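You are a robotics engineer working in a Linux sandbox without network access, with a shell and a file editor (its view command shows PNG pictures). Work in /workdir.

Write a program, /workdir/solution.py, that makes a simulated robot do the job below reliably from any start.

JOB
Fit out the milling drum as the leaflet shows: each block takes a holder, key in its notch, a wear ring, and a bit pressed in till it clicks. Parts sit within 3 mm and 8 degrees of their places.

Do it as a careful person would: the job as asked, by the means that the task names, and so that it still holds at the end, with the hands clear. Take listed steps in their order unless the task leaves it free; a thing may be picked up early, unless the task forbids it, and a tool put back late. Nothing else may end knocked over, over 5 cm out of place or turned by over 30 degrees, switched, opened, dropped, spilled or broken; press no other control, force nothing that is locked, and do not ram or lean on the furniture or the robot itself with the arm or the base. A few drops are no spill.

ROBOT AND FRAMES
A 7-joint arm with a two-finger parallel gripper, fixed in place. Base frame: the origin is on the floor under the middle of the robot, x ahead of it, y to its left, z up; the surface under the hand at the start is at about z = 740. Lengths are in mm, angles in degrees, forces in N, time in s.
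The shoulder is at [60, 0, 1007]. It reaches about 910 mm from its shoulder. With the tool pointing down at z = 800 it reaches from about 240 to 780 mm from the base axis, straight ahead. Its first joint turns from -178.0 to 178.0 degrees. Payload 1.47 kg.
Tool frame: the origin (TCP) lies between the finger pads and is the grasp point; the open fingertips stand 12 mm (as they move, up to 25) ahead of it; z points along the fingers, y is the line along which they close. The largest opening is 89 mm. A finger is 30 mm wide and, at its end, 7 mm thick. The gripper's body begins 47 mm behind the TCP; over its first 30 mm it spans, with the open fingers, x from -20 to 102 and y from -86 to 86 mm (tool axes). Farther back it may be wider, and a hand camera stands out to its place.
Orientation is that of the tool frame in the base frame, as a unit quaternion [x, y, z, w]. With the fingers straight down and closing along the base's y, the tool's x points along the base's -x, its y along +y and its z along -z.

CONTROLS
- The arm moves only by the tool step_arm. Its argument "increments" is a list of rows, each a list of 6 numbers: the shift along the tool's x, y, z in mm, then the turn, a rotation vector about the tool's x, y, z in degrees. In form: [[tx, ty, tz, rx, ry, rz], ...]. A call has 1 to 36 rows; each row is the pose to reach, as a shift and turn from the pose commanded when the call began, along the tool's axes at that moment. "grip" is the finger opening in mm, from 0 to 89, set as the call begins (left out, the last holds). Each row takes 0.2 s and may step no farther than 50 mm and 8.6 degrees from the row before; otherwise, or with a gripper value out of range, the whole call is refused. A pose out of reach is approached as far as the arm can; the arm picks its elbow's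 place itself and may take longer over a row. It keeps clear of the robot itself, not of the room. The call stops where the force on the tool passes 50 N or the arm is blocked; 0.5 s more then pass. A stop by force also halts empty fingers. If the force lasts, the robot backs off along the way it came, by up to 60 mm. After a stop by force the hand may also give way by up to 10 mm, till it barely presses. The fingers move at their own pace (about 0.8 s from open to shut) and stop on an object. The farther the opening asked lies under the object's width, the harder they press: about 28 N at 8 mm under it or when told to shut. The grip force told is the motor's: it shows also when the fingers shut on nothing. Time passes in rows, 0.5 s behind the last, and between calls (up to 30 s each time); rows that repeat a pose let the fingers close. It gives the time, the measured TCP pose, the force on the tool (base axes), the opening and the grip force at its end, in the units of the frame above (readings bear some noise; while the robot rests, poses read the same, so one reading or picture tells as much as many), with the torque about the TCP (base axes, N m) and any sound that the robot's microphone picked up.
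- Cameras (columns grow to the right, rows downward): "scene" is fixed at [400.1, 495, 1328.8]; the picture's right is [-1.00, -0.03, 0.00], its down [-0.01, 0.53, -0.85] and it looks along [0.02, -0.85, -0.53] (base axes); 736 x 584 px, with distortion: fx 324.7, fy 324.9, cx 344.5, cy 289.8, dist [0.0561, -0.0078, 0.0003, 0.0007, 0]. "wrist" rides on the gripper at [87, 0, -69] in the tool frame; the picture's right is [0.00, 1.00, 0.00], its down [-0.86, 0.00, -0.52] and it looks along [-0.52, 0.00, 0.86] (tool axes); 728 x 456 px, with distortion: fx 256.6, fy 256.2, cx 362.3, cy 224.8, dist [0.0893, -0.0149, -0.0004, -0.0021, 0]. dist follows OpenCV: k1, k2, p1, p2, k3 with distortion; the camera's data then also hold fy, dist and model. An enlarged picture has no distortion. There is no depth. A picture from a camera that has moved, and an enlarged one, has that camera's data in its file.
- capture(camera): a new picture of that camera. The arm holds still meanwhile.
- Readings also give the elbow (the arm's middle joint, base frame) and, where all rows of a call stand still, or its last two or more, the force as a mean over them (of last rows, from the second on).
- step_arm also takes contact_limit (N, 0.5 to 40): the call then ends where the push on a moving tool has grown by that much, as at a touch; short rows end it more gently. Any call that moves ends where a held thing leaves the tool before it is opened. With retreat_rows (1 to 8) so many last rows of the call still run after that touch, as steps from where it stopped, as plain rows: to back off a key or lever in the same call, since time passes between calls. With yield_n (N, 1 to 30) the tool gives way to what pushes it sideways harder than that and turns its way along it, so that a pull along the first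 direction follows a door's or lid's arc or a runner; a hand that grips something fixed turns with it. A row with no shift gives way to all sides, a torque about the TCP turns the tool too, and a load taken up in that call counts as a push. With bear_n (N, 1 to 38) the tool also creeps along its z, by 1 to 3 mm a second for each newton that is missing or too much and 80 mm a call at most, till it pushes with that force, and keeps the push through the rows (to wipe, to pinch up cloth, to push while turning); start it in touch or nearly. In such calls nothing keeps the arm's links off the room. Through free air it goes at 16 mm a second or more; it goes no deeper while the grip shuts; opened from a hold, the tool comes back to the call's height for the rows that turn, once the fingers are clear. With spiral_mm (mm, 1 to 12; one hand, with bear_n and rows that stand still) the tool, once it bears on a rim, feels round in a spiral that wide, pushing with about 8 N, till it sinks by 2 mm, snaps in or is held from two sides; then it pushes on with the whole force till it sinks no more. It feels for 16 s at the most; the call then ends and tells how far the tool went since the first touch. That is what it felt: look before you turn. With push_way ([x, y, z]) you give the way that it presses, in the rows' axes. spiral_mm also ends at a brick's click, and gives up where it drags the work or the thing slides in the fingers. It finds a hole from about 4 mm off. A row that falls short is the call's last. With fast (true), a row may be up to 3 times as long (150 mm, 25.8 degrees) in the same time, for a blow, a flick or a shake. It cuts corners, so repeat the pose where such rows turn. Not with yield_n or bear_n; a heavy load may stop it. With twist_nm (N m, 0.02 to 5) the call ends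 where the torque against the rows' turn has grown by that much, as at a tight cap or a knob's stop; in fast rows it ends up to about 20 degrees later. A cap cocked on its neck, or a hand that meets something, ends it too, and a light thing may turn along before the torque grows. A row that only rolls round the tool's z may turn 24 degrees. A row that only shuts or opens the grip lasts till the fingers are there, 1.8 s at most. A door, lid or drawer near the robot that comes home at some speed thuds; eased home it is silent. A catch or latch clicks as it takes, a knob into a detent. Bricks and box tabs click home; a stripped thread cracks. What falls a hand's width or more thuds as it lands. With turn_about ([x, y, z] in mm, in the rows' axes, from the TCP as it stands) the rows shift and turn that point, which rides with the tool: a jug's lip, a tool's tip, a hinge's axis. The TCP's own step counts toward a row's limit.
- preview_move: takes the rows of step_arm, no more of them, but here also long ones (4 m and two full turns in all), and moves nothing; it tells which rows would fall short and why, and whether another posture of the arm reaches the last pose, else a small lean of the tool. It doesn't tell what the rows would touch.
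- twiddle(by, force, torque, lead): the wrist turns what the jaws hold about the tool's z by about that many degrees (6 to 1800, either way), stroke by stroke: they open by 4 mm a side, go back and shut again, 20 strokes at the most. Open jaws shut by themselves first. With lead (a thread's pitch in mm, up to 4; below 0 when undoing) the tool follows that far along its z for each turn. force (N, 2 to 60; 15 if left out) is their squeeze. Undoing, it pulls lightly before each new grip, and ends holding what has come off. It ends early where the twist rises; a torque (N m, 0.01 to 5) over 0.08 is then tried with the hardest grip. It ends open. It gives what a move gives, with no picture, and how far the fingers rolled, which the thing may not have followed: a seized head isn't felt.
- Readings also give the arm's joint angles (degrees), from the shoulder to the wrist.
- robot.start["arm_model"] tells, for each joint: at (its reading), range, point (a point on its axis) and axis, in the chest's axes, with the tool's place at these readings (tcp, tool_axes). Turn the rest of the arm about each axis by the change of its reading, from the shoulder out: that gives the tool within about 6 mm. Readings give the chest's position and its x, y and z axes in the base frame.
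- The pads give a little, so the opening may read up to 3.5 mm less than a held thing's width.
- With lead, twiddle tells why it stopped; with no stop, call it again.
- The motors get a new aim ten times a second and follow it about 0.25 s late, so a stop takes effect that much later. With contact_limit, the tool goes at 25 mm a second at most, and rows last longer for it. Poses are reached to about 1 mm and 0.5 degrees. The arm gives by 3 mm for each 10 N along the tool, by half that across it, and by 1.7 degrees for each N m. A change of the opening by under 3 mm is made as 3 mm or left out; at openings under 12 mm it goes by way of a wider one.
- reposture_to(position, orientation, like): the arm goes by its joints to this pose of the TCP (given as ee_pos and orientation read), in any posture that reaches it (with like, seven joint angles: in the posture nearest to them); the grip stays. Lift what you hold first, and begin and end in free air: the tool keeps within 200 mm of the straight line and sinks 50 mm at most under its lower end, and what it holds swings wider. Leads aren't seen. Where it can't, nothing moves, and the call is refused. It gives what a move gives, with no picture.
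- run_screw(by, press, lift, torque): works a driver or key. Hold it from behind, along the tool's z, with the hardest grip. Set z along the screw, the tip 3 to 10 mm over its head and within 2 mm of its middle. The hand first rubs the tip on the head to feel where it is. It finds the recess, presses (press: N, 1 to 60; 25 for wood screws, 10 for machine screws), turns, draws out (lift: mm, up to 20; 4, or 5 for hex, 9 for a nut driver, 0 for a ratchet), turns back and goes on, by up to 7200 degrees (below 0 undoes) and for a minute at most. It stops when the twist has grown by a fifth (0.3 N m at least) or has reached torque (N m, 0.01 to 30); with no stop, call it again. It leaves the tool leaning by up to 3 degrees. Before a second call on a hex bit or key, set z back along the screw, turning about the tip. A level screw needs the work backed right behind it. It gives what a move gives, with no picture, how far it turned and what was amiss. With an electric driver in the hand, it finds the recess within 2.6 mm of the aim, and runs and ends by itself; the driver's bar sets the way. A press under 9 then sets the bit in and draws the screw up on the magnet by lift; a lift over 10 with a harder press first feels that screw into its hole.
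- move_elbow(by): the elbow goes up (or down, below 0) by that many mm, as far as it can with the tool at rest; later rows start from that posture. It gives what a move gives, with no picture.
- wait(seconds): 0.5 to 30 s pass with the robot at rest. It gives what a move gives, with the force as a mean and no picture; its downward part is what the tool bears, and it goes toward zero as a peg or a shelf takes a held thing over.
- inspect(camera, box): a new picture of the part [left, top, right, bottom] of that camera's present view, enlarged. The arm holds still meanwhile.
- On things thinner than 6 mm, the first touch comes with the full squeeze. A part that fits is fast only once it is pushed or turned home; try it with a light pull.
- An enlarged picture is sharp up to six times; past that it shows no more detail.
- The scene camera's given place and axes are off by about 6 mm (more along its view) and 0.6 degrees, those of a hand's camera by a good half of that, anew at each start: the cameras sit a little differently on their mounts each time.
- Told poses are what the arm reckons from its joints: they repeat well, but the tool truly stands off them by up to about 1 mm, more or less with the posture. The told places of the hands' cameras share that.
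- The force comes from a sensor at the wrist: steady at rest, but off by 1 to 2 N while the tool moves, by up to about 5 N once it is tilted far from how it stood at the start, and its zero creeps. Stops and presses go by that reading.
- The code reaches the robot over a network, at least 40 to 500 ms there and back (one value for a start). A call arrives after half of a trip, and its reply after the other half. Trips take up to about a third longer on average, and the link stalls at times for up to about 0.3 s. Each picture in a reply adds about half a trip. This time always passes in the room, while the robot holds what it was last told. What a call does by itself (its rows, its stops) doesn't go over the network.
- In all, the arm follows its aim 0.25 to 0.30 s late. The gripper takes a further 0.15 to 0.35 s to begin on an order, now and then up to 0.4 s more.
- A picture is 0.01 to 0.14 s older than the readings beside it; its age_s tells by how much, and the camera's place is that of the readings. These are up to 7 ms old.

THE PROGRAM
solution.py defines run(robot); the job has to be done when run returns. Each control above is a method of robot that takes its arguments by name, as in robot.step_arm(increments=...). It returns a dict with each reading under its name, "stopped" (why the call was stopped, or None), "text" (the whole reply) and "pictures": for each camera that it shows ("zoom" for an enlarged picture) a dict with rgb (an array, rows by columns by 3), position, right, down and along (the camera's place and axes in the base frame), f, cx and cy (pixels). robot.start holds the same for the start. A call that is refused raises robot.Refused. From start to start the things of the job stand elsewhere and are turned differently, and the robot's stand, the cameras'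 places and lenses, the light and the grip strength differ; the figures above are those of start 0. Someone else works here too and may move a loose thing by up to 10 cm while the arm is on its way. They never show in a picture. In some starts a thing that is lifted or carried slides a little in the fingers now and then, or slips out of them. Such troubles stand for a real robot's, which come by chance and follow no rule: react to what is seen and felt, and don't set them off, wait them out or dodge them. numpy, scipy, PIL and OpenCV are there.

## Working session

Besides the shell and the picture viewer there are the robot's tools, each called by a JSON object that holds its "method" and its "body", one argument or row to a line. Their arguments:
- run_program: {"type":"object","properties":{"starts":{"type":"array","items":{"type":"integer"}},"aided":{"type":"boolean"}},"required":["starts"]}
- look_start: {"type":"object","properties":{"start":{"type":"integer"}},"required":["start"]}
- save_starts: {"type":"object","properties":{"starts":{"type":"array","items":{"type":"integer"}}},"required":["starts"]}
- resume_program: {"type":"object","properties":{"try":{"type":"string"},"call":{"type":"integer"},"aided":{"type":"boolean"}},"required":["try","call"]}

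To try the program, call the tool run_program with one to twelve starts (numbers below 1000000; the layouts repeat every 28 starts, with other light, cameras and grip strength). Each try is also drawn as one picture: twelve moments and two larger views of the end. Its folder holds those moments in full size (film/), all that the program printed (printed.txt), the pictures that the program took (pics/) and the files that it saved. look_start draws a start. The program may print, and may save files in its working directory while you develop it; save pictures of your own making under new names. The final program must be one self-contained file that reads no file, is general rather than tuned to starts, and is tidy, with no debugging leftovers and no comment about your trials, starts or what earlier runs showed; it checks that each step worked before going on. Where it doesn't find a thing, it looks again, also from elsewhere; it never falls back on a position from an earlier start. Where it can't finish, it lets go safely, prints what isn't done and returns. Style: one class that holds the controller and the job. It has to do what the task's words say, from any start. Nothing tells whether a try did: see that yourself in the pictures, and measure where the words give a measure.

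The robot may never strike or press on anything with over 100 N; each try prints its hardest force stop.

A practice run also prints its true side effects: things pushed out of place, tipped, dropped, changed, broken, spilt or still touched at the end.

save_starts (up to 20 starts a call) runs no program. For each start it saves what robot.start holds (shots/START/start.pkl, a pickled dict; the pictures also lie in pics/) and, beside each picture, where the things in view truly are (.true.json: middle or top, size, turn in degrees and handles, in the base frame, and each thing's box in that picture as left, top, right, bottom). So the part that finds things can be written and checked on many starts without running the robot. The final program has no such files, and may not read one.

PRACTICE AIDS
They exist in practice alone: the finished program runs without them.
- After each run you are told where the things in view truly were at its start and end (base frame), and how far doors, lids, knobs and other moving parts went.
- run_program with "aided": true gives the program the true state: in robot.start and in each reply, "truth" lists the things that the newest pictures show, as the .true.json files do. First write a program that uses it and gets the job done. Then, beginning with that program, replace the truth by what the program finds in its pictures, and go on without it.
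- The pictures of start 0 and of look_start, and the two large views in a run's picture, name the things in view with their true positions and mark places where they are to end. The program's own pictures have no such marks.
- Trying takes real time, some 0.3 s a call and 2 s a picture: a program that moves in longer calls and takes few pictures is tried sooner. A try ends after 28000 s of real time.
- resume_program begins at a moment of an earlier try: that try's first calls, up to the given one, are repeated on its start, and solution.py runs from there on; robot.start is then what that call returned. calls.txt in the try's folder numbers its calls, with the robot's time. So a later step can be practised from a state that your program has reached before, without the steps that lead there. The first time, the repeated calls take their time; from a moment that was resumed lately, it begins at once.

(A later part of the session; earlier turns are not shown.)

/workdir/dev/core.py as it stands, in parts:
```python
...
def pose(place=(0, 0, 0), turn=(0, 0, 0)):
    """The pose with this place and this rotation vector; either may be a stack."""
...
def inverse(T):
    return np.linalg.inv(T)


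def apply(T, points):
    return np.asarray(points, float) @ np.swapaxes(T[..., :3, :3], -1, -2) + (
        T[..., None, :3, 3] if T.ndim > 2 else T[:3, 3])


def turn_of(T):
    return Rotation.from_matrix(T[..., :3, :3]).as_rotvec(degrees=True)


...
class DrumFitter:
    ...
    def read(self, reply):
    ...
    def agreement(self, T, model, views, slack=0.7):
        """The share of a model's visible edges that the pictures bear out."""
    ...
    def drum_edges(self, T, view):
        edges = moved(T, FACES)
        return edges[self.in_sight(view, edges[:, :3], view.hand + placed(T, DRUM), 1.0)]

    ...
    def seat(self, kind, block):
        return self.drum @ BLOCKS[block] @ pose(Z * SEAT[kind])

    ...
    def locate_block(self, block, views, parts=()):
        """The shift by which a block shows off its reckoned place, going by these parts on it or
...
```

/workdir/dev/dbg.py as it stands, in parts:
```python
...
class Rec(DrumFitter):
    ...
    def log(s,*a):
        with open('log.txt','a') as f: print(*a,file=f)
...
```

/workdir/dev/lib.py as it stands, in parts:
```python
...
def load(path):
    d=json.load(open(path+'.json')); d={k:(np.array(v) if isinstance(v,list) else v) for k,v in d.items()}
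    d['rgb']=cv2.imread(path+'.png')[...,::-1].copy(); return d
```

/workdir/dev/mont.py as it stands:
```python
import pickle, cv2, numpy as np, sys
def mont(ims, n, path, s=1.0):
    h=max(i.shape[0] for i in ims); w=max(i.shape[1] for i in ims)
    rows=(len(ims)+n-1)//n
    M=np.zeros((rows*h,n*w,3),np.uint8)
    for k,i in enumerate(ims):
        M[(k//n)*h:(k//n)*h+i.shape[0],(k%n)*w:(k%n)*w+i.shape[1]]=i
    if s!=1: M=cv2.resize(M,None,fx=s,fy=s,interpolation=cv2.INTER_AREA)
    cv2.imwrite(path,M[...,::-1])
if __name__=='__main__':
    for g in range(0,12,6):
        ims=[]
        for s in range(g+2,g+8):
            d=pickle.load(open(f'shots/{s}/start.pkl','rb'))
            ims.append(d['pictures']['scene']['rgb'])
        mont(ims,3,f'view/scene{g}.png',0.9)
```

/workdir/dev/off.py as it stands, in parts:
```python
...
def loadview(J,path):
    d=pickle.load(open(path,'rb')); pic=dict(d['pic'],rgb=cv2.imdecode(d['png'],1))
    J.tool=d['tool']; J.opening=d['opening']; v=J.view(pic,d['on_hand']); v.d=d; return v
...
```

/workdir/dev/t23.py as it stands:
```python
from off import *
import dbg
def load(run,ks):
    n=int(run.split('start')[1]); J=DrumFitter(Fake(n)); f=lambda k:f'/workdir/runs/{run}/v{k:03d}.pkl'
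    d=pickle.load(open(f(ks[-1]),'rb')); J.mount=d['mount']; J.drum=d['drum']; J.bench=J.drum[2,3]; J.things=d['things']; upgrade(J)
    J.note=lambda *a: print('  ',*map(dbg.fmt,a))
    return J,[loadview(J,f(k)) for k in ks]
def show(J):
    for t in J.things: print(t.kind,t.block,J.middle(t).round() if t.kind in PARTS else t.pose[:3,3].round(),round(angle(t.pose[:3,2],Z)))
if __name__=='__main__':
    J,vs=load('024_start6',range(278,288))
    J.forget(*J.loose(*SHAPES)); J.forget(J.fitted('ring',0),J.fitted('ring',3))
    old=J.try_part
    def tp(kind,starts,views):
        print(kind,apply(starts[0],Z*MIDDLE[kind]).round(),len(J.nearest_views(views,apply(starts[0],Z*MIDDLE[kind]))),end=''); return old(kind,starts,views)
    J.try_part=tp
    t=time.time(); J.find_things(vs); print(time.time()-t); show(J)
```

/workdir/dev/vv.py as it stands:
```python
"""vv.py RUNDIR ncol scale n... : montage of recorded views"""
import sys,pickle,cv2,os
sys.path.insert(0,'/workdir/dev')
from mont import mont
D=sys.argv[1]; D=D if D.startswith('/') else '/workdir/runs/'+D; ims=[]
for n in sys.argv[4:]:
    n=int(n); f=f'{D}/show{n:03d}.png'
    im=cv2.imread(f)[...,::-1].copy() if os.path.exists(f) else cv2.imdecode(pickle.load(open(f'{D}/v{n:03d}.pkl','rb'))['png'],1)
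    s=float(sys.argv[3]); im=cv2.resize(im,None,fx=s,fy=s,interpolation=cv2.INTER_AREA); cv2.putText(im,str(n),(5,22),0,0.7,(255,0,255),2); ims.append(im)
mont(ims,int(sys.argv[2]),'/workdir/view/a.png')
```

View /workdir/view/a.png

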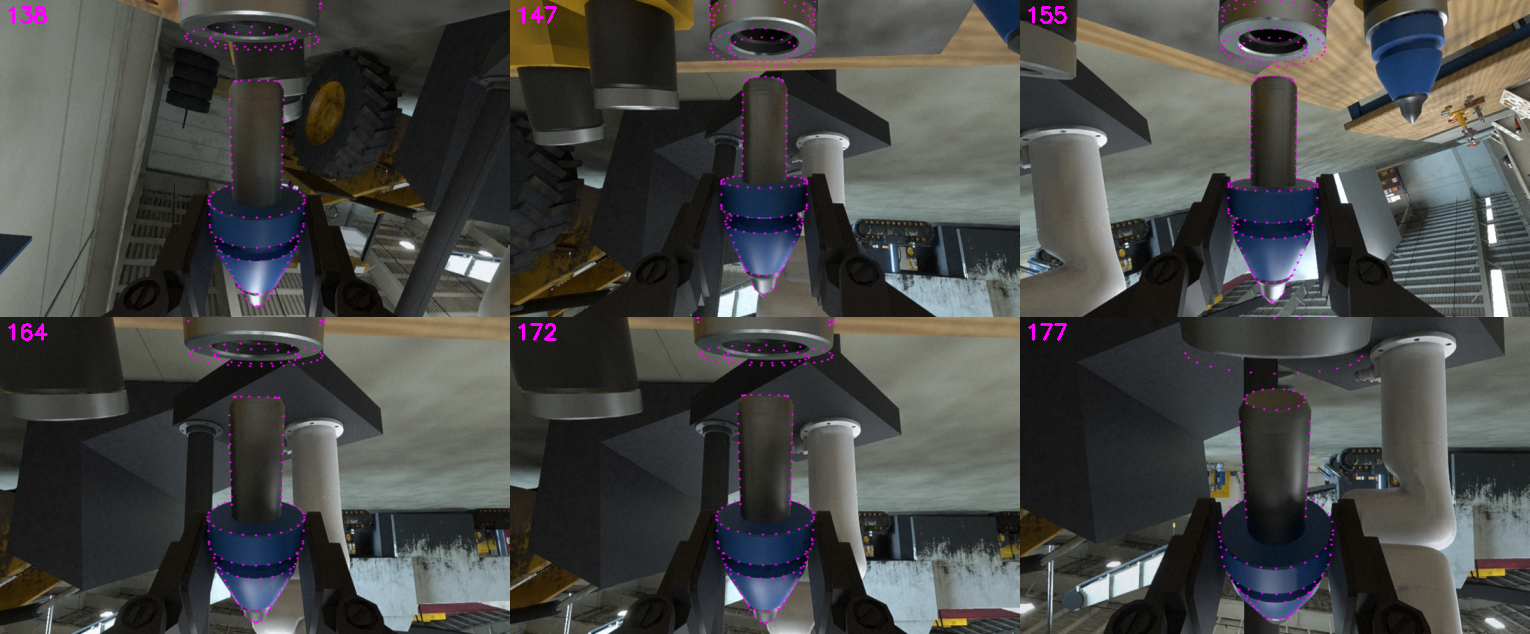

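```bash
cd /workdir; cat > dev/t61.py <<'E'
import glob,pickle,json,numpy as np,sys,re,os
sys.path.insert(0,'/workdir/dev')
from core import *
np.set_printoptions(suppress=True,precision=2,linewidth=170)
for r in sorted(glob.glob('/workdir/runs/03[5-9]_*')):
    f=sorted(glob.glob(r+'/v0[2-9]*.pkl'))
    if not f: continue
    d=pickle.load(open(f[0],'rb'))
    L=open(r+'/log.txt').read()
    z=[float(m.group(1).split()[2]) for m in re.finditer(r'refit ring 0\.[89]\d \[([^\]]*)\]',L)]
    low=[float(m.group(1).split()[2]) for m in re.finditer(r' in \[([^\]]*)\]',L)]
    print(os.path.basename(r),'bench %.1f'%d['drum'][2,3],'mount',d['mount'][:3,3],turn_of(d['mount']),'ring dz %.1f'%np.median(z or [0]), 'in',np.median(low[:8] or [0]))
E
python3 dev/t61.py; ls shots/900 shots/900/pics; head -c 1200 shots/900/pics/*scene.true.json
```

```text
035_start68 bench 739.8 mount [ 0.39  2.74 -1.53] [0.44 0.21 0.19] ring dz -0.1 in -0.65
035_start74 bench 739.1 mount [ 1.45 -1.97  6.21] [ 0.22 -0.27  0.04] ring dz 0.0 in 0.39999999999999997
035_start75 bench 739.4 mount [ 0.95  0.63 -1.6 ] [ 0.   -0.06  0.25] ring dz 0.1 in 0.05
035_start76 bench 740.0 mount [-0.53  0.17  1.12] [ 0.25  0.42 -0.28] ring dz -0.1 in -0.44999999999999996
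035_start77 bench 739.3 mount [ 1.5 -2.4  1.8] [-0.47  0.04  0.24] ring dz 0.1 in -0.5
035_start78 bench 739.4 mount [-1.41 -1.1   4.38] [ 0.06  0.19 -0.15] ring dz -0.1 in 0.05
035_start79 bench 738.1 mount [ 1.55 -1.67  1.3 ] [0.06 0.15 0.18] ring dz -0.1 in -0.6499999999999999
035_start80 bench 740.4 mount [ 3.6   2.23 -8.81] [ 0.34  0.16 -0.39] ring dz 0.0 in 1.4
035_start81 bench 739.8 mount [2.2  2.92 0.88] [-0.03  0.13  0.13] ring dz -0.1 in -0.44999999999999996
035_start82 bench 740.6 mount [1.08 0.43 1.92] [-0.08  0.16  0.13] ring dz -0.1 in -0.4
035_start911 bench 738.8 mount [-3.09  1.88  2.64] [-0.15  0.28 -0.09] ring dz 0.5 in -0.2
035_start915 bench 740.5 mount [-1.98 -0.85 -4.8 ] [0.02 0.12 0.03] ring dz -0.2 in 0.04999999999999999
036_start80 bench 741.3 mount [ 4.97  2.79 -9.95] [ 0.31 -0.12 -0.02] ring dz -1.2 in 0.9
036_start83 bench 740.3 mount [-3.74 -1.04 -2.76] [-0.18  0.26 -0.27] ring dz -0.7 in 0.05
036_start84 bench 740.0 mount [-2.53  1.26  3.76] [ 0.39 -0.1   0.21] ring dz -0.3 in -0.05
036_start85 bench 738.6 mount [  4.6   -2.07 -10.12] [-0.28  0.01 -0.22] ring dz -0.1 in -0.25
036_start86 bench 740.8 mount [-2.67  2.12 -4.16] [-0.48 -0.1  -0.3 ] ring dz -0.2 in -0.5
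036_start87 bench 739.7 mount [ 0.6  -0.27  7.11] [-0.31 -0.27 -0.11] ring dz -0.2 in -0.05
036_start88 bench 741.3 mount [-0.51 -0.03 -2.52] [-0.01 -0.09  0.08] ring dz -1.2 in -0.25
036_start89 bench 740.1 mount [-0.87 -1.24 -3.37] [ 0.35 -0.    0.08] ring dz -0.1 in -0.2
036_start90 bench 740.3 mount [-0.51  3.36 -2.21] [ 0.05 -0.01  0.01] ring dz -0.2 in -0.15000000000000002
036_start91 bench 740.3 mount [ 1.85 -4.21 -0.67] [-0.3   0.08 -0.16] ring dz -0.2 in 0.39999999999999997
036_start92 bench 740.7 mount [4.71 3.28 5.05] [-0.39 -0.04 -0.17] ring dz -0.5 in 0.0
036_start93 bench 740.1 mount [-0.49  2.21  6.11] [ 0.01 -0.01 -0.02] ring dz -0.3 in -0.15000000000000002
037_start100 bench 740.1 mount [-3.04  2.08  2.31] [-0.02 -0.17 -0.26] ring dz 0.0 in 0.0
037_start101 bench 739.9 mount [-2.1   2.44  4.79] [-0.05  0.2  -0.09] ring dz 0.0 in -0.6499999999999999
037_start102 bench 739.9 mount [0.31 0.74 3.93] [ 0.21  0.02 -0.05] ring dz 0.0 in -0.15
037_start103 bench 740.0 mount [2.87 4.55 4.84] [ 0.08  0.   -0.02] ring dz 0.0 in -0.35
037_start83 bench 740.8 mount [-3.7  -0.84 -3.02] [-0.15  0.24 -0.23] ring dz -1.0 in -0.2
037_start91 bench 739.9 mount [ 1.9  -4.56 -0.15] [-0.31  0.06 -0.13] ring dz 0.2 in -0.25
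037_start94 bench 740.2 mount [-1.52 -1.45  1.34] [-0.18 -0.2   0.47] ring dz -0.6 in -0.25
037_start95 bench 737.6 mount [-0.41  2.66  1.85] [-0.04  0.34  0.1 ] ring dz -0.2 in -0.25
037_start96 bench 739.4 mount [-0.38  0.81 -4.19] [0.22 0.02 0.42] ring dz 0.2 in -0.15000000000000002
037_start97 bench 740.7 mount [-0.76  3.07  2.62] [-0.14  0.01 -0.15] ring dz -0.2 in -0.95
037_start98 bench 740.0 mount [ 2.57 -0.4  -6.77] [-0.32  0.16  0.13] ring dz -0.1 in 0.0
037_start99 bench 739.6 mount [-0.48  1.54 -0.26] [-0.01  0.34 -0.23] ring dz -0.1 in -0.2
038_start104 bench 740.3 mount [-0.85 -3.16 -6.91] [-0.48  0.04 -0.2 ] ring dz -0.5 in 0.7
038_start105 bench 740.2 mount [ 0.92  1.56 -8.64] [ 0.28  0.3  -0.12] ring dz 0.0 in -0.2
038_start106 bench 740.4 mount [-1.53 -1.93  3.  ] [-0.32  0.33 -0.42] ring dz -0.6 in -0.6
038_start107 bench 740.7 mount [ 3.4  -2.24 -6.98] [-0.16  0.17 -0.04] ring dz -0.7 in -0.5
038_start108 bench 740.5 mount [-1.6   0.83 -6.22] [-0.14  0.37 -0.3 ] ring dz -0.4 in 4.9
038_start109 bench 739.7 mount [-2.63 -0.2  -2.37] [ 0.06 -0.06 -0.14] ring dz 0.0 in 0.05
038_start110 bench 740.5 mount [ 3.86 -1.58  1.03] [-0.07  0.38  0.19] ring dz -0.5 in 1.0
038_start111 bench 739.7 mount [-1.61  0.7  -0.57] [-0.44 -0.43  0.27] ring dz -0.4 in -0.1
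039_start104 bench 739.7 mount [-0.89 -3.33 -6.36] [-0.46  0.05 -0.17] ring dz 0.1 in -0.3
039_start105 bench 740.3 mount [ 0.81  1.56 -8.8 ] [ 0.28  0.31 -0.14] ring dz -0.1 in -0.25
039_start106 bench 740.6 mount [-1.51 -1.69  3.02] [-0.3   0.31 -0.46] ring dz -0.7 in 0.45
039_start108 bench 740.5 mount [-1.64  0.65 -6.22] [-0.18  0.38 -0.32] ring dz -0.3 in -0.25
039_start109 bench 739.5 mount [-2.65 -0.42 -2.14] [ 0.04 -0.09 -0.13] ring dz -0.1 in 0.0
039_start110 bench 739.9 mount [ 3.81 -1.61  1.55] [-0.03  0.38  0.18] ring dz -0.2 in -0.15000000000000002
039_start112 bench 740.1 mount [0.14 0.79 1.18] [0.08 0.17 0.14] ring dz -0.8 in -0.05
039_start113 bench 742.5 mount [4.31 5.25 1.65] [-0.47  0.38 -0.42] ring dz -3.3 in -0.1
039_start114 bench 740.0 mount [-0.88 -1.48 -5.28] [-0.08  0.12  0.37] ring dz -0.1 in -0.4
039_start115 bench 739.9 mount [ 0.69  1.97 -5.39] [0.33 0.16 0.23] ring dz -0.1 in -0.25
039_start116 bench 739.7 mount [-1.77  3.92 -3.55] [-0.07 -0.07  0.14] ring dz 0.0 in 0.2
039_start99 bench 739.8 mount [-0.5   1.47 -0.31] [-0.03  0.33 -0.22] ring dz -0.2 in -0.55
shots/900:
pics
start.pkl

shots/900/pics:
000_scene.json
000_scene.png
000_scene.true.json
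000_wrist.json
000_wrist.png
000_wrist.true.json
{"time_s": 0.0, "things": [{"name": "bit holder", "centre": [425.0, 558.0, 781.0], "size": [44.0, 49.0, 83.0], "yaw": -103.0, "tilt": 0, "foot_top_z": [740.0, 823.0], "box": [184, 209, 202, 233]}, {"name": "wear ring", "centre": [403.0, -262.0, 745.0], "size": [44.0, 44.0, 10.0], "yaw": -173.0, "tilt": 0, "foot_top_z": [740.0, 750.0], "box": [327, 386, 348, 408]}, {"name": "bit holder", "centre": [326.0, 416.0, 781.0], "size": [44.0, 49.0, 83.0], "yaw": -21.0, "tilt": 0, "foot_top_z": [740.0, 823.0], "box": [166, 236, 188, 263]}, {"name": "wear ring", "centre": [662.0, -334.0, 745.0], "size": [44.0, 44.0, 10.0], "yaw": 138.0, "tilt": 0, "foot_top_z": [740.0, 750.0], "box": [431, 341, 451, 360]}, {"name": "bit holder", "centre": [352.0, 289.0, 781.0], "size": [44.0, 49.0, 83.0], "yaw": 39.0, "tilt": 0, "foot_top_z": [740.0, 823.0], "box": [190, 252, 213, 280]}, {"name": "wear ring", "centre": [420.0, -348.0, 745.0], "size": [44.0, 44.0, 10.0], "yaw": 97.0, "tilt": 0, "foot_top_z": [740.0, 750.0], "box": [361, 411, 384, 437]}, {"name": "bit holder", "centre": [590.0, 340.0, 781.0], "size": [44.0, 49.0, 83.0], "yaw": 3.0, "tilt": 0, "foot_top_z": [740.0, 823.0], "box": [258, 218, 274,
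```

```bash
cd /workdir; cat dev/p3_cam.py
```

```text
    # ------------------------------------------------------------ pictures

    def view(self, picture, on_hand=True):
        """A picture with its camera, and with the hand as it stood when it was taken."""
        told = frame(picture['position'], picture['along'], picture['right'])
        lab = cv2.cvtColor(picture['rgb'].astype(np.float32) / 255, cv2.COLOR_RGB2Lab)
        return SimpleNamespace(
            rgb=picture['rgb'], lab=cv2.GaussianBlur(lab, (0, 0), 0.8) * np.float32([1, 1.3, 1.3]),
            told=told, camera=told @ self.mount if on_hand else told, lens=picture,
            tool=self.tool, maps=None,
            hand=placed(self.tool, [solid(c) for c, _ in hand_pieces(self.opening)[:IN_VIEW]]))

    @staticmethod
    def pixels(camera, lens, points):
        """Where points show in a picture; far outside it if they are out of the lens's field."""
        p = (points - camera[:3, 3]) @ camera[:3, :3]
        depth = np.maximum(p[..., 2], 1e-3)
        x, y = p[..., 0] / depth, p[..., 1] / depth
        r2 = x * x + y * y
        if 'dist' in lens:
            k1, k2, p1, p2, k3 = lens['dist']
            gain = 1 + r2 * (k1 + r2 * (k2 + r2 * k3))
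            x, y = (x * gain + 2 * p1 * x * y + p2 * (r2 + 2 * x * x),
                    y * gain + 2 * p2 * x * y + p1 * (r2 + 2 * y * y))
        out = np.stack([lens['cx'] + lens['f'] * x, lens['cy'] + lens.get('fy', lens['f']) * y], -1)
        out[r2 > 4] = -1000
        return out.astype(np.float32)

    def sample(self, view, image, points, outside=np.nan):
        """The image's values where the points show."""
        at = self.pixels(view.camera, view.lens, points).reshape(-1, 2)
        count = len(at)
        at = np.pad(at, ((0, -count % 512), (0, 0))).reshape(-1, 512, 2)
        values = cv2.remap(image, at, None, cv2.INTER_LINEAR, borderValue=(outside,) * 4)
        return values.reshape(-1, *image.shape[2:])[:count].reshape(
            points.shape[:-1] + image.shape[2:])

    def in_sight(self, view, points, solids, shrink=0.5):
        """Which of the points lie in the picture, with no solid before them."""
        eye, at = view.camera[:3, 3], self.pixels(view.camera, view.lens, points)
        framed = ((at > 0) & (at < view.rgb.shape[1::-1])).all(1)
        return framed & (first_hit(eye, unit(points - eye), solids, shrink)
                         > np.linalg.norm(points - eye, axis=1))

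    def photograph(self, points):
        """An enlarged wrist picture that holds these points."""
        at = self.pixels(self.tool @ WRIST_CAMERA @ self.mount, self.lens, points)
        size = np.array(self.lens['rgb'].shape[1::-1])
        low, high = np.clip(at.min(0), 0, size), np.clip(at.max(0), 0, size)
        half = size / 2 * np.clip(((high - low) / size).max(), 1 / 6, 1)
        middle = np.clip((low + high) / 2, half, size - half)
        area = np.r_[middle - half, middle + half].round().astype(int).tolist()
        return self.view(self.robot.inspect(camera='wrist', box=area)['pictures']['zoom'])

    # ------------------------------------------------------------ fitting models to edges

    def seek(self, view, edges, reach):
        """Looks across each model edge for the picture's edge, up to `reach` mm to either side.

        Returns the directions looked along, how far off the edges lie, and how clear they are.
        """
        points, tangents = edges[:, :3], edges[:, 3:]
        rays = points - view.camera[:3, 3]
        across = unit(np.cross(rays, tangents))
        pixel = np.median(rays @ view.camera[:3, 2]) / view.lens['f']
        reach = max(reach, 2 * pixel)
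        count = int(np.clip(reach / (0.6 * pixel), 4, 24))
        step = reach / count
        offsets = np.arange(-count - 2, count + 3) * step
        probes = (points[:, None, None] + offsets[:, None, None] * across[:, None, None]
                  + np.array([-1, 0, 1])[:, None] * max(0.7, 1.5 * pixel) * tangents[:, None, None])
        colour = self.sample(view, view.lab, probes).mean(2)
        change = np.linalg.norm(colour[:, 2:] - colour[:, :-2], axis=2) / min(1, step / pixel)
        inside = np.isfinite(change[:, count + 1])
        change = np.nan_to_num(change)
        before, here, after = change[:, :-2], change[:, 1:-1], change[:, 2:]
        offsets = offsets[2:-2]
        merit = (np.sqrt(here) * ((here > before) & (here >= after))
                 * np.exp(-1.2 * (offsets / reach) ** 2))
        best = np.arange(len(edges)), merit.argmax(1)
        bend = np.minimum(before[best] - 2 * here[best] + after[best], -1e-6)
        shift = offsets[best[1]] + step * np.clip((before[best] - after[best]) / (2 * bend), -1, 1)
        clear = soft(here[best], 3.5, 2.5) * (merit[best] > 0)
        return SimpleNamespace(points=points[inside], across=across[inside], shift=shift[inside],
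                               clear=clear[inside], inside=inside, pixel=pixel, reach=reach)

    @staticmethod
    def robust_step(J, shift, clear, scale, stiffness, pull):
        """The parameter change that best explains the shifts, with little heed to stray ones."""
        change = np.zeros(J.shape[1])
        for widen in (3, 2, 1.4, 1, 1):
            weight = clear / (1 + ((shift - J @ change) / (scale * widen)) ** 2) ** 2
            change = np.linalg.solve((J.T * weight) @ J + np.diag(stiffness + 1e-2),
                                     (J.T * weight) @ shift + stiffness * pull)
        return change

    def fit(self, T, model, views, reaches, stiffness=0.0, anchor=None, calibrate=False):
        """Refines a pose till the edges that model(T, view) gives lie on the pictures' edges.

        `stiffness` ties the pose to the anchor pose (at first, to itself), in its own axes.
        With `calibrate`, the wrist camera's mount is refined too.
        """
        anchor = T if anchor is None else anchor
        stiffness = np.broadcast_to(stiffness, 6)
        if calibrate:
            stiffness = np.r_[stiffness, 0.05, 0.05, 0.05, 4, 4, 4]
        for reach in reaches:
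            rows, found = [], []
            for view in views:
                edges = model(T, view)
                if len(edges):
                    e = self.seek(view, edges, reach)
                    rows.append(np.hstack([
                        sign * np.hstack([e.across @ F[:3, :3], np.radians(
                            np.cross(e.points - F[:3, 3], e.across)) @ F[:3, :3]])
                        for sign, F in [(1, T), (-1, view.camera)][:1 + calibrate]]))
                    found.append(np.c_[e.shift, e.clear, np.full(len(e.shift), e.reach / 3)])
            if not rows:
                break
            pull = np.concatenate([np.r_[D[:3, 3], turn_of(D)] for D in [
                inverse(T) @ anchor, inverse(self.mount)][:1 + calibrate]])
            change = self.robust_step(np.vstack(rows), *np.vstack(found).T, stiffness, pull)
            T = T @ pose(change[:3], change[3:6])
            if calibrate:
                self.mount = self.mount @ pose(change[6:9], change[9:])
                for view in views:
                    view.camera = view.told @ self.mount
        return T

    def agreement(self, T, model, views, slack=0.7):
        """The share of a model's visible edges that the pictures bear out."""
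        marks = [np.zeros(8)]
        for view in views:
            edges = model(T, view)
            if len(edges):
                e = self.seek(view, edges, 2 * slack)
                marks.append(e.clear * np.exp(-0.5 * (e.shift / max(slack, 0.7 * e.pixel)) ** 2))
        return np.concatenate(marks).mean()

    def best_fit(self, starts, model, views, reaches, stiffness=0.0):
        """The best of the fits from several starting poses, with its agreement."""
        rough = [self.fit(T, model, views, reaches[:2], stiffness) for T in starts]
        rough.sort(key=lambda T: -self.agreement(T, model, views, reaches[1] / 4))
        fits = [self.fit(T, model, views, reaches[1:], stiffness) for T in rough[:4]]
        marks = [self.agreement(T, model, views) for T in fits]
        return fits[np.argmax(marks)], max(marks)

    # ------------------------------------------------------------ finding the drum

    def drum_edges(self, T, view):
        edges = moved(T, FACES)
        return edges[self.in_sight(view, edges[:, :3], view.hand + placed(T, DRUM), 1.0)]

    def spot_drum(self, views):
        """The drum's rough pose from its row of yellow blocks, and how well that matches."""
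        pitch = 5.0
        axis = np.arange(-1000, 1000, pitch)
        plane = np.stack([*np.meshgrid(axis, axis), np.full((len(axis),) * 2, self.bench + 100)], -1)
        layers = []
        for view in views:
            r, g, b = np.moveaxis(np.log(view.rgb.astype(np.float32) + 8), -1, 0)
            yellow = soft(g - b, 0.8, 0.15) * soft(r - g, 0.55, -0.1) * soft(g, 4.0, 0.2)
            layers.append(self.sample(view, yellow, plane))
        seen = np.isfinite(layers)
        yellow = (np.nansum(layers, 0) / np.maximum(seen.sum(0), 1)).astype(np.float32)
        yellow[np.abs(np.linalg.norm(plane[..., :2], axis=-1) - 600) > 400] = 0
        local = plane[160:241, 160:241] * (1, 1, 0)
        best = 0, None
        for yaw in range(0, 360, 4):
            back = apply(spin(Z, -yaw), local)
            template = sum((np.abs(back - apply(T, (0, 0, -25)) * (1, 1, 0)) < (40, 30, 1)).all(-1)
                           for T in BLOCKS).astype(np.float32)
            template = template / template.sum() - 1.5 / template.size
            match = cv2.filter2D(yellow, -1, template)
            match[angle(plane * (1, 1, 0), level(yaw)) > 60] = 0
            at = np.unravel_index(match.argmax(), match.shape)
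            if match[at] > best[0]:
                best = match[at], pose(plane[at] - 100 * Z, Z * yaw)
        return best
```

```bash
cd /workdir; python3 - <<'E'
import glob,json,collections
c=collections.Counter()
for f in glob.glob('shots/*/pics/000_scene.true.json'):
    d=json.load(open(f)); c[min(t['foot_top_z'][0] for t in d['things'] if t['name'] in('wear ring','bit holder'))]+=1
print(c)
E
python3 dev/vv.py 039_start113 4 0.5 2 3 4 5 6 7 8 9 10 11 12 13; cat dev/off.py
```

```text
Counter({740.0: 34, 728.0: 4, 731.0: 4, 727.0: 3, 737.0: 2, 726.0: 1})
import pickle, json, sys, time, glob
sys.path.insert(0,'/workdir/dev')
from core import *
from mont import mont
np.set_printoptions(suppress=True,precision=2,linewidth=170)
class Fake:
    class Refused(Exception): pass
    def __init__(s,n): s.start=pickle.load(open(f'/workdir/shots/{n%28}/start.pkl','rb'))
def truth(n):
    T={}
    for c in ['scene','wrist']:
        for t in json.load(open(f'/workdir/shots/{n%28}/pics/000_{c}.true.json'))['things']:
            T[(t['name'],tuple(t['centre']))]=t
    return list(T.values())
def dots(J,v,P,im=None,col=(255,0,255),r=10):
    im=v.rgb.copy() if im is None else im
    for u in J.pixels(v.camera,v.lens,P[:,:3]):
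        if abs(u).max()<2000: cv2.circle(im,(int(u[0]*16),int(u[1]*16)),r,col,-1,cv2.LINE_AA,4)
    return im
def loadview(J,path):
    d=pickle.load(open(path,'rb')); pic=dict(d['pic'],rgb=cv2.imdecode(d['png'],1))
    J.tool=d['tool']; J.opening=d['opening']; v=J.view(pic,d['on_hand']); v.d=d; return v
def survey(n):
    D=[d for d in sorted(glob.glob(f'/workdir/runs/01[0-3]_start{n}')) if len(glob.glob(d+'/v*.pkl'))>8][-1]
    F=sorted(glob.glob(D+'/v*.pkl')); J=DrumFitter(Fake(n)); d=pickle.load(open(F[-1],'rb')); J.mount=d['mount']; J.drum=d['drum']; J.bench=J.drum[2,3]
    vs=[loadview(J,f) for f in F[1:]]
    J.raw=[v for v in vs if 'dist' in v.lens]; vs=[v for v in vs if 'dist' not in v.lens]
    J.calib=vs[:-5]; J.row=vs[-5:]; return J
def mosaic(J,views,s=1.0,z=10,xr=(480,-260),yr=(640,-640)):
    B,A=np.meshgrid(np.arange(*yr,-s),np.arange(*xr,-s)); P=apply(J.drum,np.stack([A,B,0*A+z],-1).reshape(-1,3)).reshape(*A.shape,3)
    out=np.zeros(A.shape+(3,)); best=np.full(A.shape,1e9)
    for v in views:
        c=J.sample(v,v.rgb.astype('f4'),P); d=np.linalg.norm(P-v.camera[:3,3],axis=-1)+(500 if 'dist' in v.lens else 0)
        m=np.isfinite(c[...,0])&(d<best); out[m]=c[m]; best[m]=d[m]
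    return out.astype('u1')
def record(n):
    D=[d for d in sorted(glob.glob(f'/workdir/runs/*_start{n}')) if glob.glob(d+'/rec.pkl')][-1]
    rec=pickle.load(open(D+'/rec.pkl','rb')); J=DrumFitter(Fake(n)); f=lambda k:f'{D}/v{k:03d}.pkl'
    d=pickle.load(open(f(rec['row'][-1]),'rb')); J.mount=d['mount']; J.drum=d['drum']; J.bench=J.drum[2,3]
    J.calib=[loadview(J,f(k)) for k in rec['calib']]; J.row=[loadview(J,f(k)) for k in rec['row']]
    J.close=[(T,[loadview(J,f(k)) for k in ks]) for T,ks in rec['close']]; J.raw=[]
    return J
def scene(n):
    import os
    J=record(n); f=f'/workdir/dev/cache/{n}.pkl'
    if os.path.exists(f): J.things=pickle.load(open(f,'rb'))
    else:
        J.find_things(J.row+J.calib[1:]); os.makedirs('/workdir/dev/cache',exist_ok=True); pickle.dump(J.things,open(f,'wb'))
    return J
def state(run,call):
    n=int(run.split('start')[1]); J=DrumFitter(Fake(n)); J.__dict__.update(pickle.load(open(f'/workdir/runs/{run}/state{call:03d}.pkl','rb'))); return upgrade(J)
def upgrade(J):
    for t in J.things:
        if not hasattr(t,'mark'): t.mark=1.0
    return J
```

View /workdir/view/a.png

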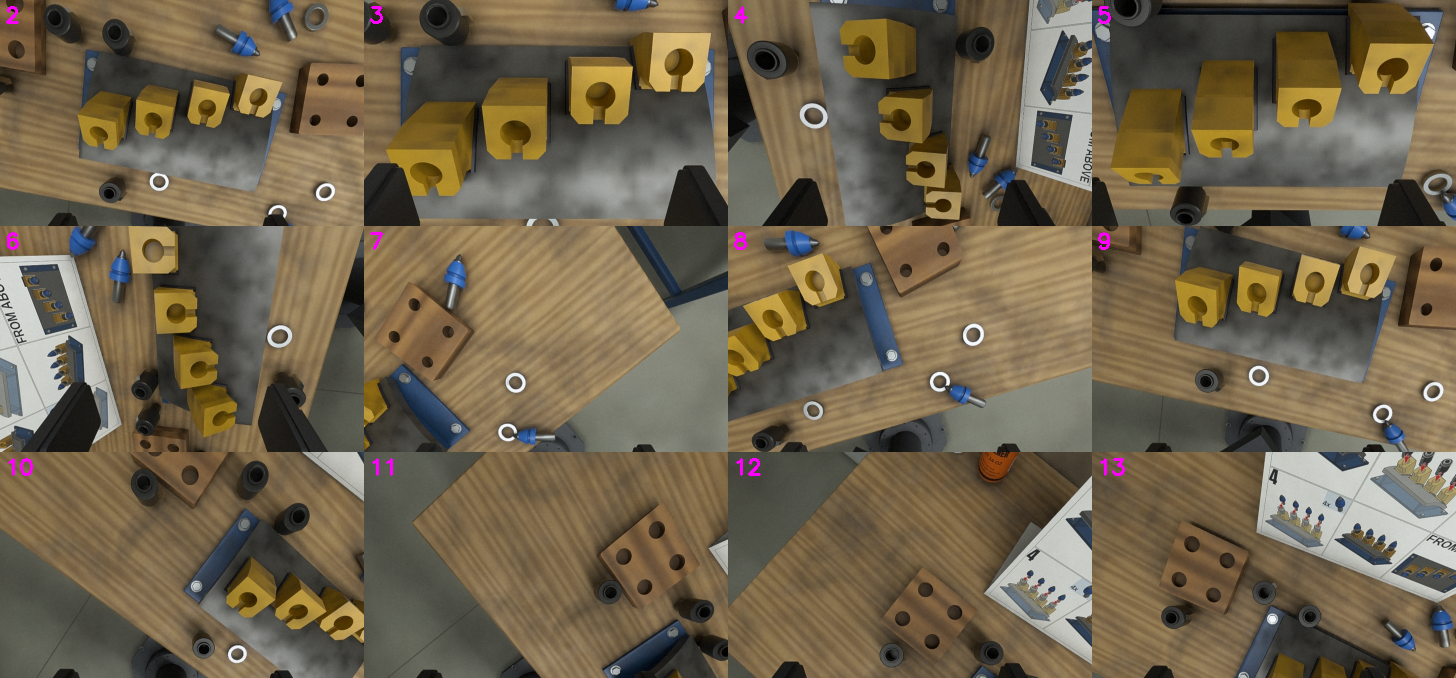

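```bash
cd /workdir/dev; cat > t62.py <<'E'
from t23 import *
import re,os
def adj(J,views,k):
    for v in views: v.camera=v.told@J.mount
    showing=[v for v in views if len(J.drum_edges(J.drum,v))>60]
    anchor=J.drum.copy(); anchor[2,3]=740
    J.drum=J.fit(J.drum,J.drum_edges,showing,(3,2,1.5,1,1),[0,0,k,1e4,1e4,0],anchor,calibrate=True); J.bench=J.drum[2,3]
for run in sys.argv[1:]:
    D='/workdir/runs/'+run
    if not os.path.exists(D+'/v003.pkl'): print(run,'gone'); continue
    L=open(D+'/log.txt').read()
    last=int(re.search(r'v(\d+)\] found',L).group(1))
    seats=[(int(a),b) for a,b in re.findall(r'v(\d+)\] in hand 0\.[6-9].*\n.*seat (\S+)',L)]
    out=[]
    for k in (0,15,50,200):
        J,vs=load(run,range(3,last+2)); vs=vs[:-1]; J.note=lambda *a:None
        adj(J,vs,k)
        mark=J.agreement(J.drum,J.drum_edges,vs[:4])
        sh=[]
        for n,_ in seats[:12]:
            f=f'{D}/v{n:03d}.pkl'
            if not os.path.exists(f): continue
            v=loadview(J,f); J.things=v.d['things']; J.held=next((t for t,h in zip(J.things,v.d['held']) if h),None)
            b=np.argmin([np.linalg.norm(np.cross((J.drum@B)[:3,2],apply(J.tool@J.held.in_hand,0*Z)-(J.drum@B)[:3,3])) for B in BLOCKS])
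            below=[t for t in J.things if t.block==b]
            for t in below: t.pose=J.seat(t.kind,b) if t.kind!='ring' or t.pose[2,2]>0 else t.pose
            S,m,c=J.locate_block(b,[v],below)
            if c>35: sh.append(np.r_[(inverse(J.drum@BLOCKS[b])@S@J.drum@BLOCKS[b])[:3,3],m])
        sh=np.array(sh)
        out.append(f'z{J.bench:.1f} m{mark:.2f} rms{np.sqrt((sh[:,:3]**2).sum(1).mean()):.2f} s{sh[:,3].mean():.2f}')
    print(run,' | '.join(out),flush=True)
E
time python3 t62.py 039_start113 037_start95 036_start88 035_start79 036_start80 036_start85 039_start114 039_start116 035_start911 037_start83
```

```text
039_start113 z742.5 m0.87 rms0.68 s0.59 | z740.3 m0.85 rms0.61 s0.77 | z740.1 m0.84 rms0.53 s0.77 | z740.0 m0.84 rms0.51 s0.77
037_start95 z737.6 m0.94 rms0.68 s0.79 | z739.7 m0.87 rms1.02 s0.74 | z739.9 m0.86 rms1.13 s0.74 | z740.0 m0.86 rms1.11 s0.68
036_start88 z741.3 m0.91 rms0.62 s0.70 | z740.2 m0.91 rms0.46 s0.74 | z740.1 m0.91 rms0.42 s0.74 | z740.0 m0.91 rms0.41 s0.74
035_start79 z738.3 m0.95 rms0.50 s0.77 | z739.7 m0.92 rms0.67 s0.75 | z739.9 m0.91 rms0.71 s0.74 | z740.0 m0.91 rms0.72 s0.74
036_start80 z741.3 m0.86 rms1.27 s0.75 | z740.2 m0.87 rms1.19 s0.75 | z740.1 m0.87 rms1.20 s0.75 | z740.0 m0.87 rms1.20 s0.75
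036_start85 z738.6 m0.92 rms0.69 s0.75 | z739.6 m0.90 rms0.78 s0.74 | z739.9 m0.89 rms0.82 s0.73 | z740.0 m0.89 rms0.84 s0.73
039_start114 z740.0 m0.95 rms0.52 s0.74 | z740.0 m0.95 rms0.52 s0.74 | z740.0 m0.95 rms0.52 s0.74 | z740.0 m0.95 rms0.52 s0.74
039_start116 z739.7 m0.93 rms0.53 s0.74 | z739.9 m0.93 rms0.58 s0.74 | z740.0 m0.93 rms0.58 s0.74 | z740.0 m0.93 rms0.59 s0.74
035_start911 z739.0 m0.92 rms0.61 s0.74 | z739.7 m0.92 rms0.60 s0.73 | z739.9 m0.91 rms0.60 s0.73 | z740.0 m0.91 rms0.61 s0.73
037_start83 z740.8 m0.94 rms0.71 s0.70 | z740.2 m0.94 rms0.60 s0.72 | z740.1 m0.94 rms0.56 s0.72 | z740.0 m0.94 rms0.54 s0.72
real	0m30.568s
user	0m31.254s
sys	0m0.660s
```

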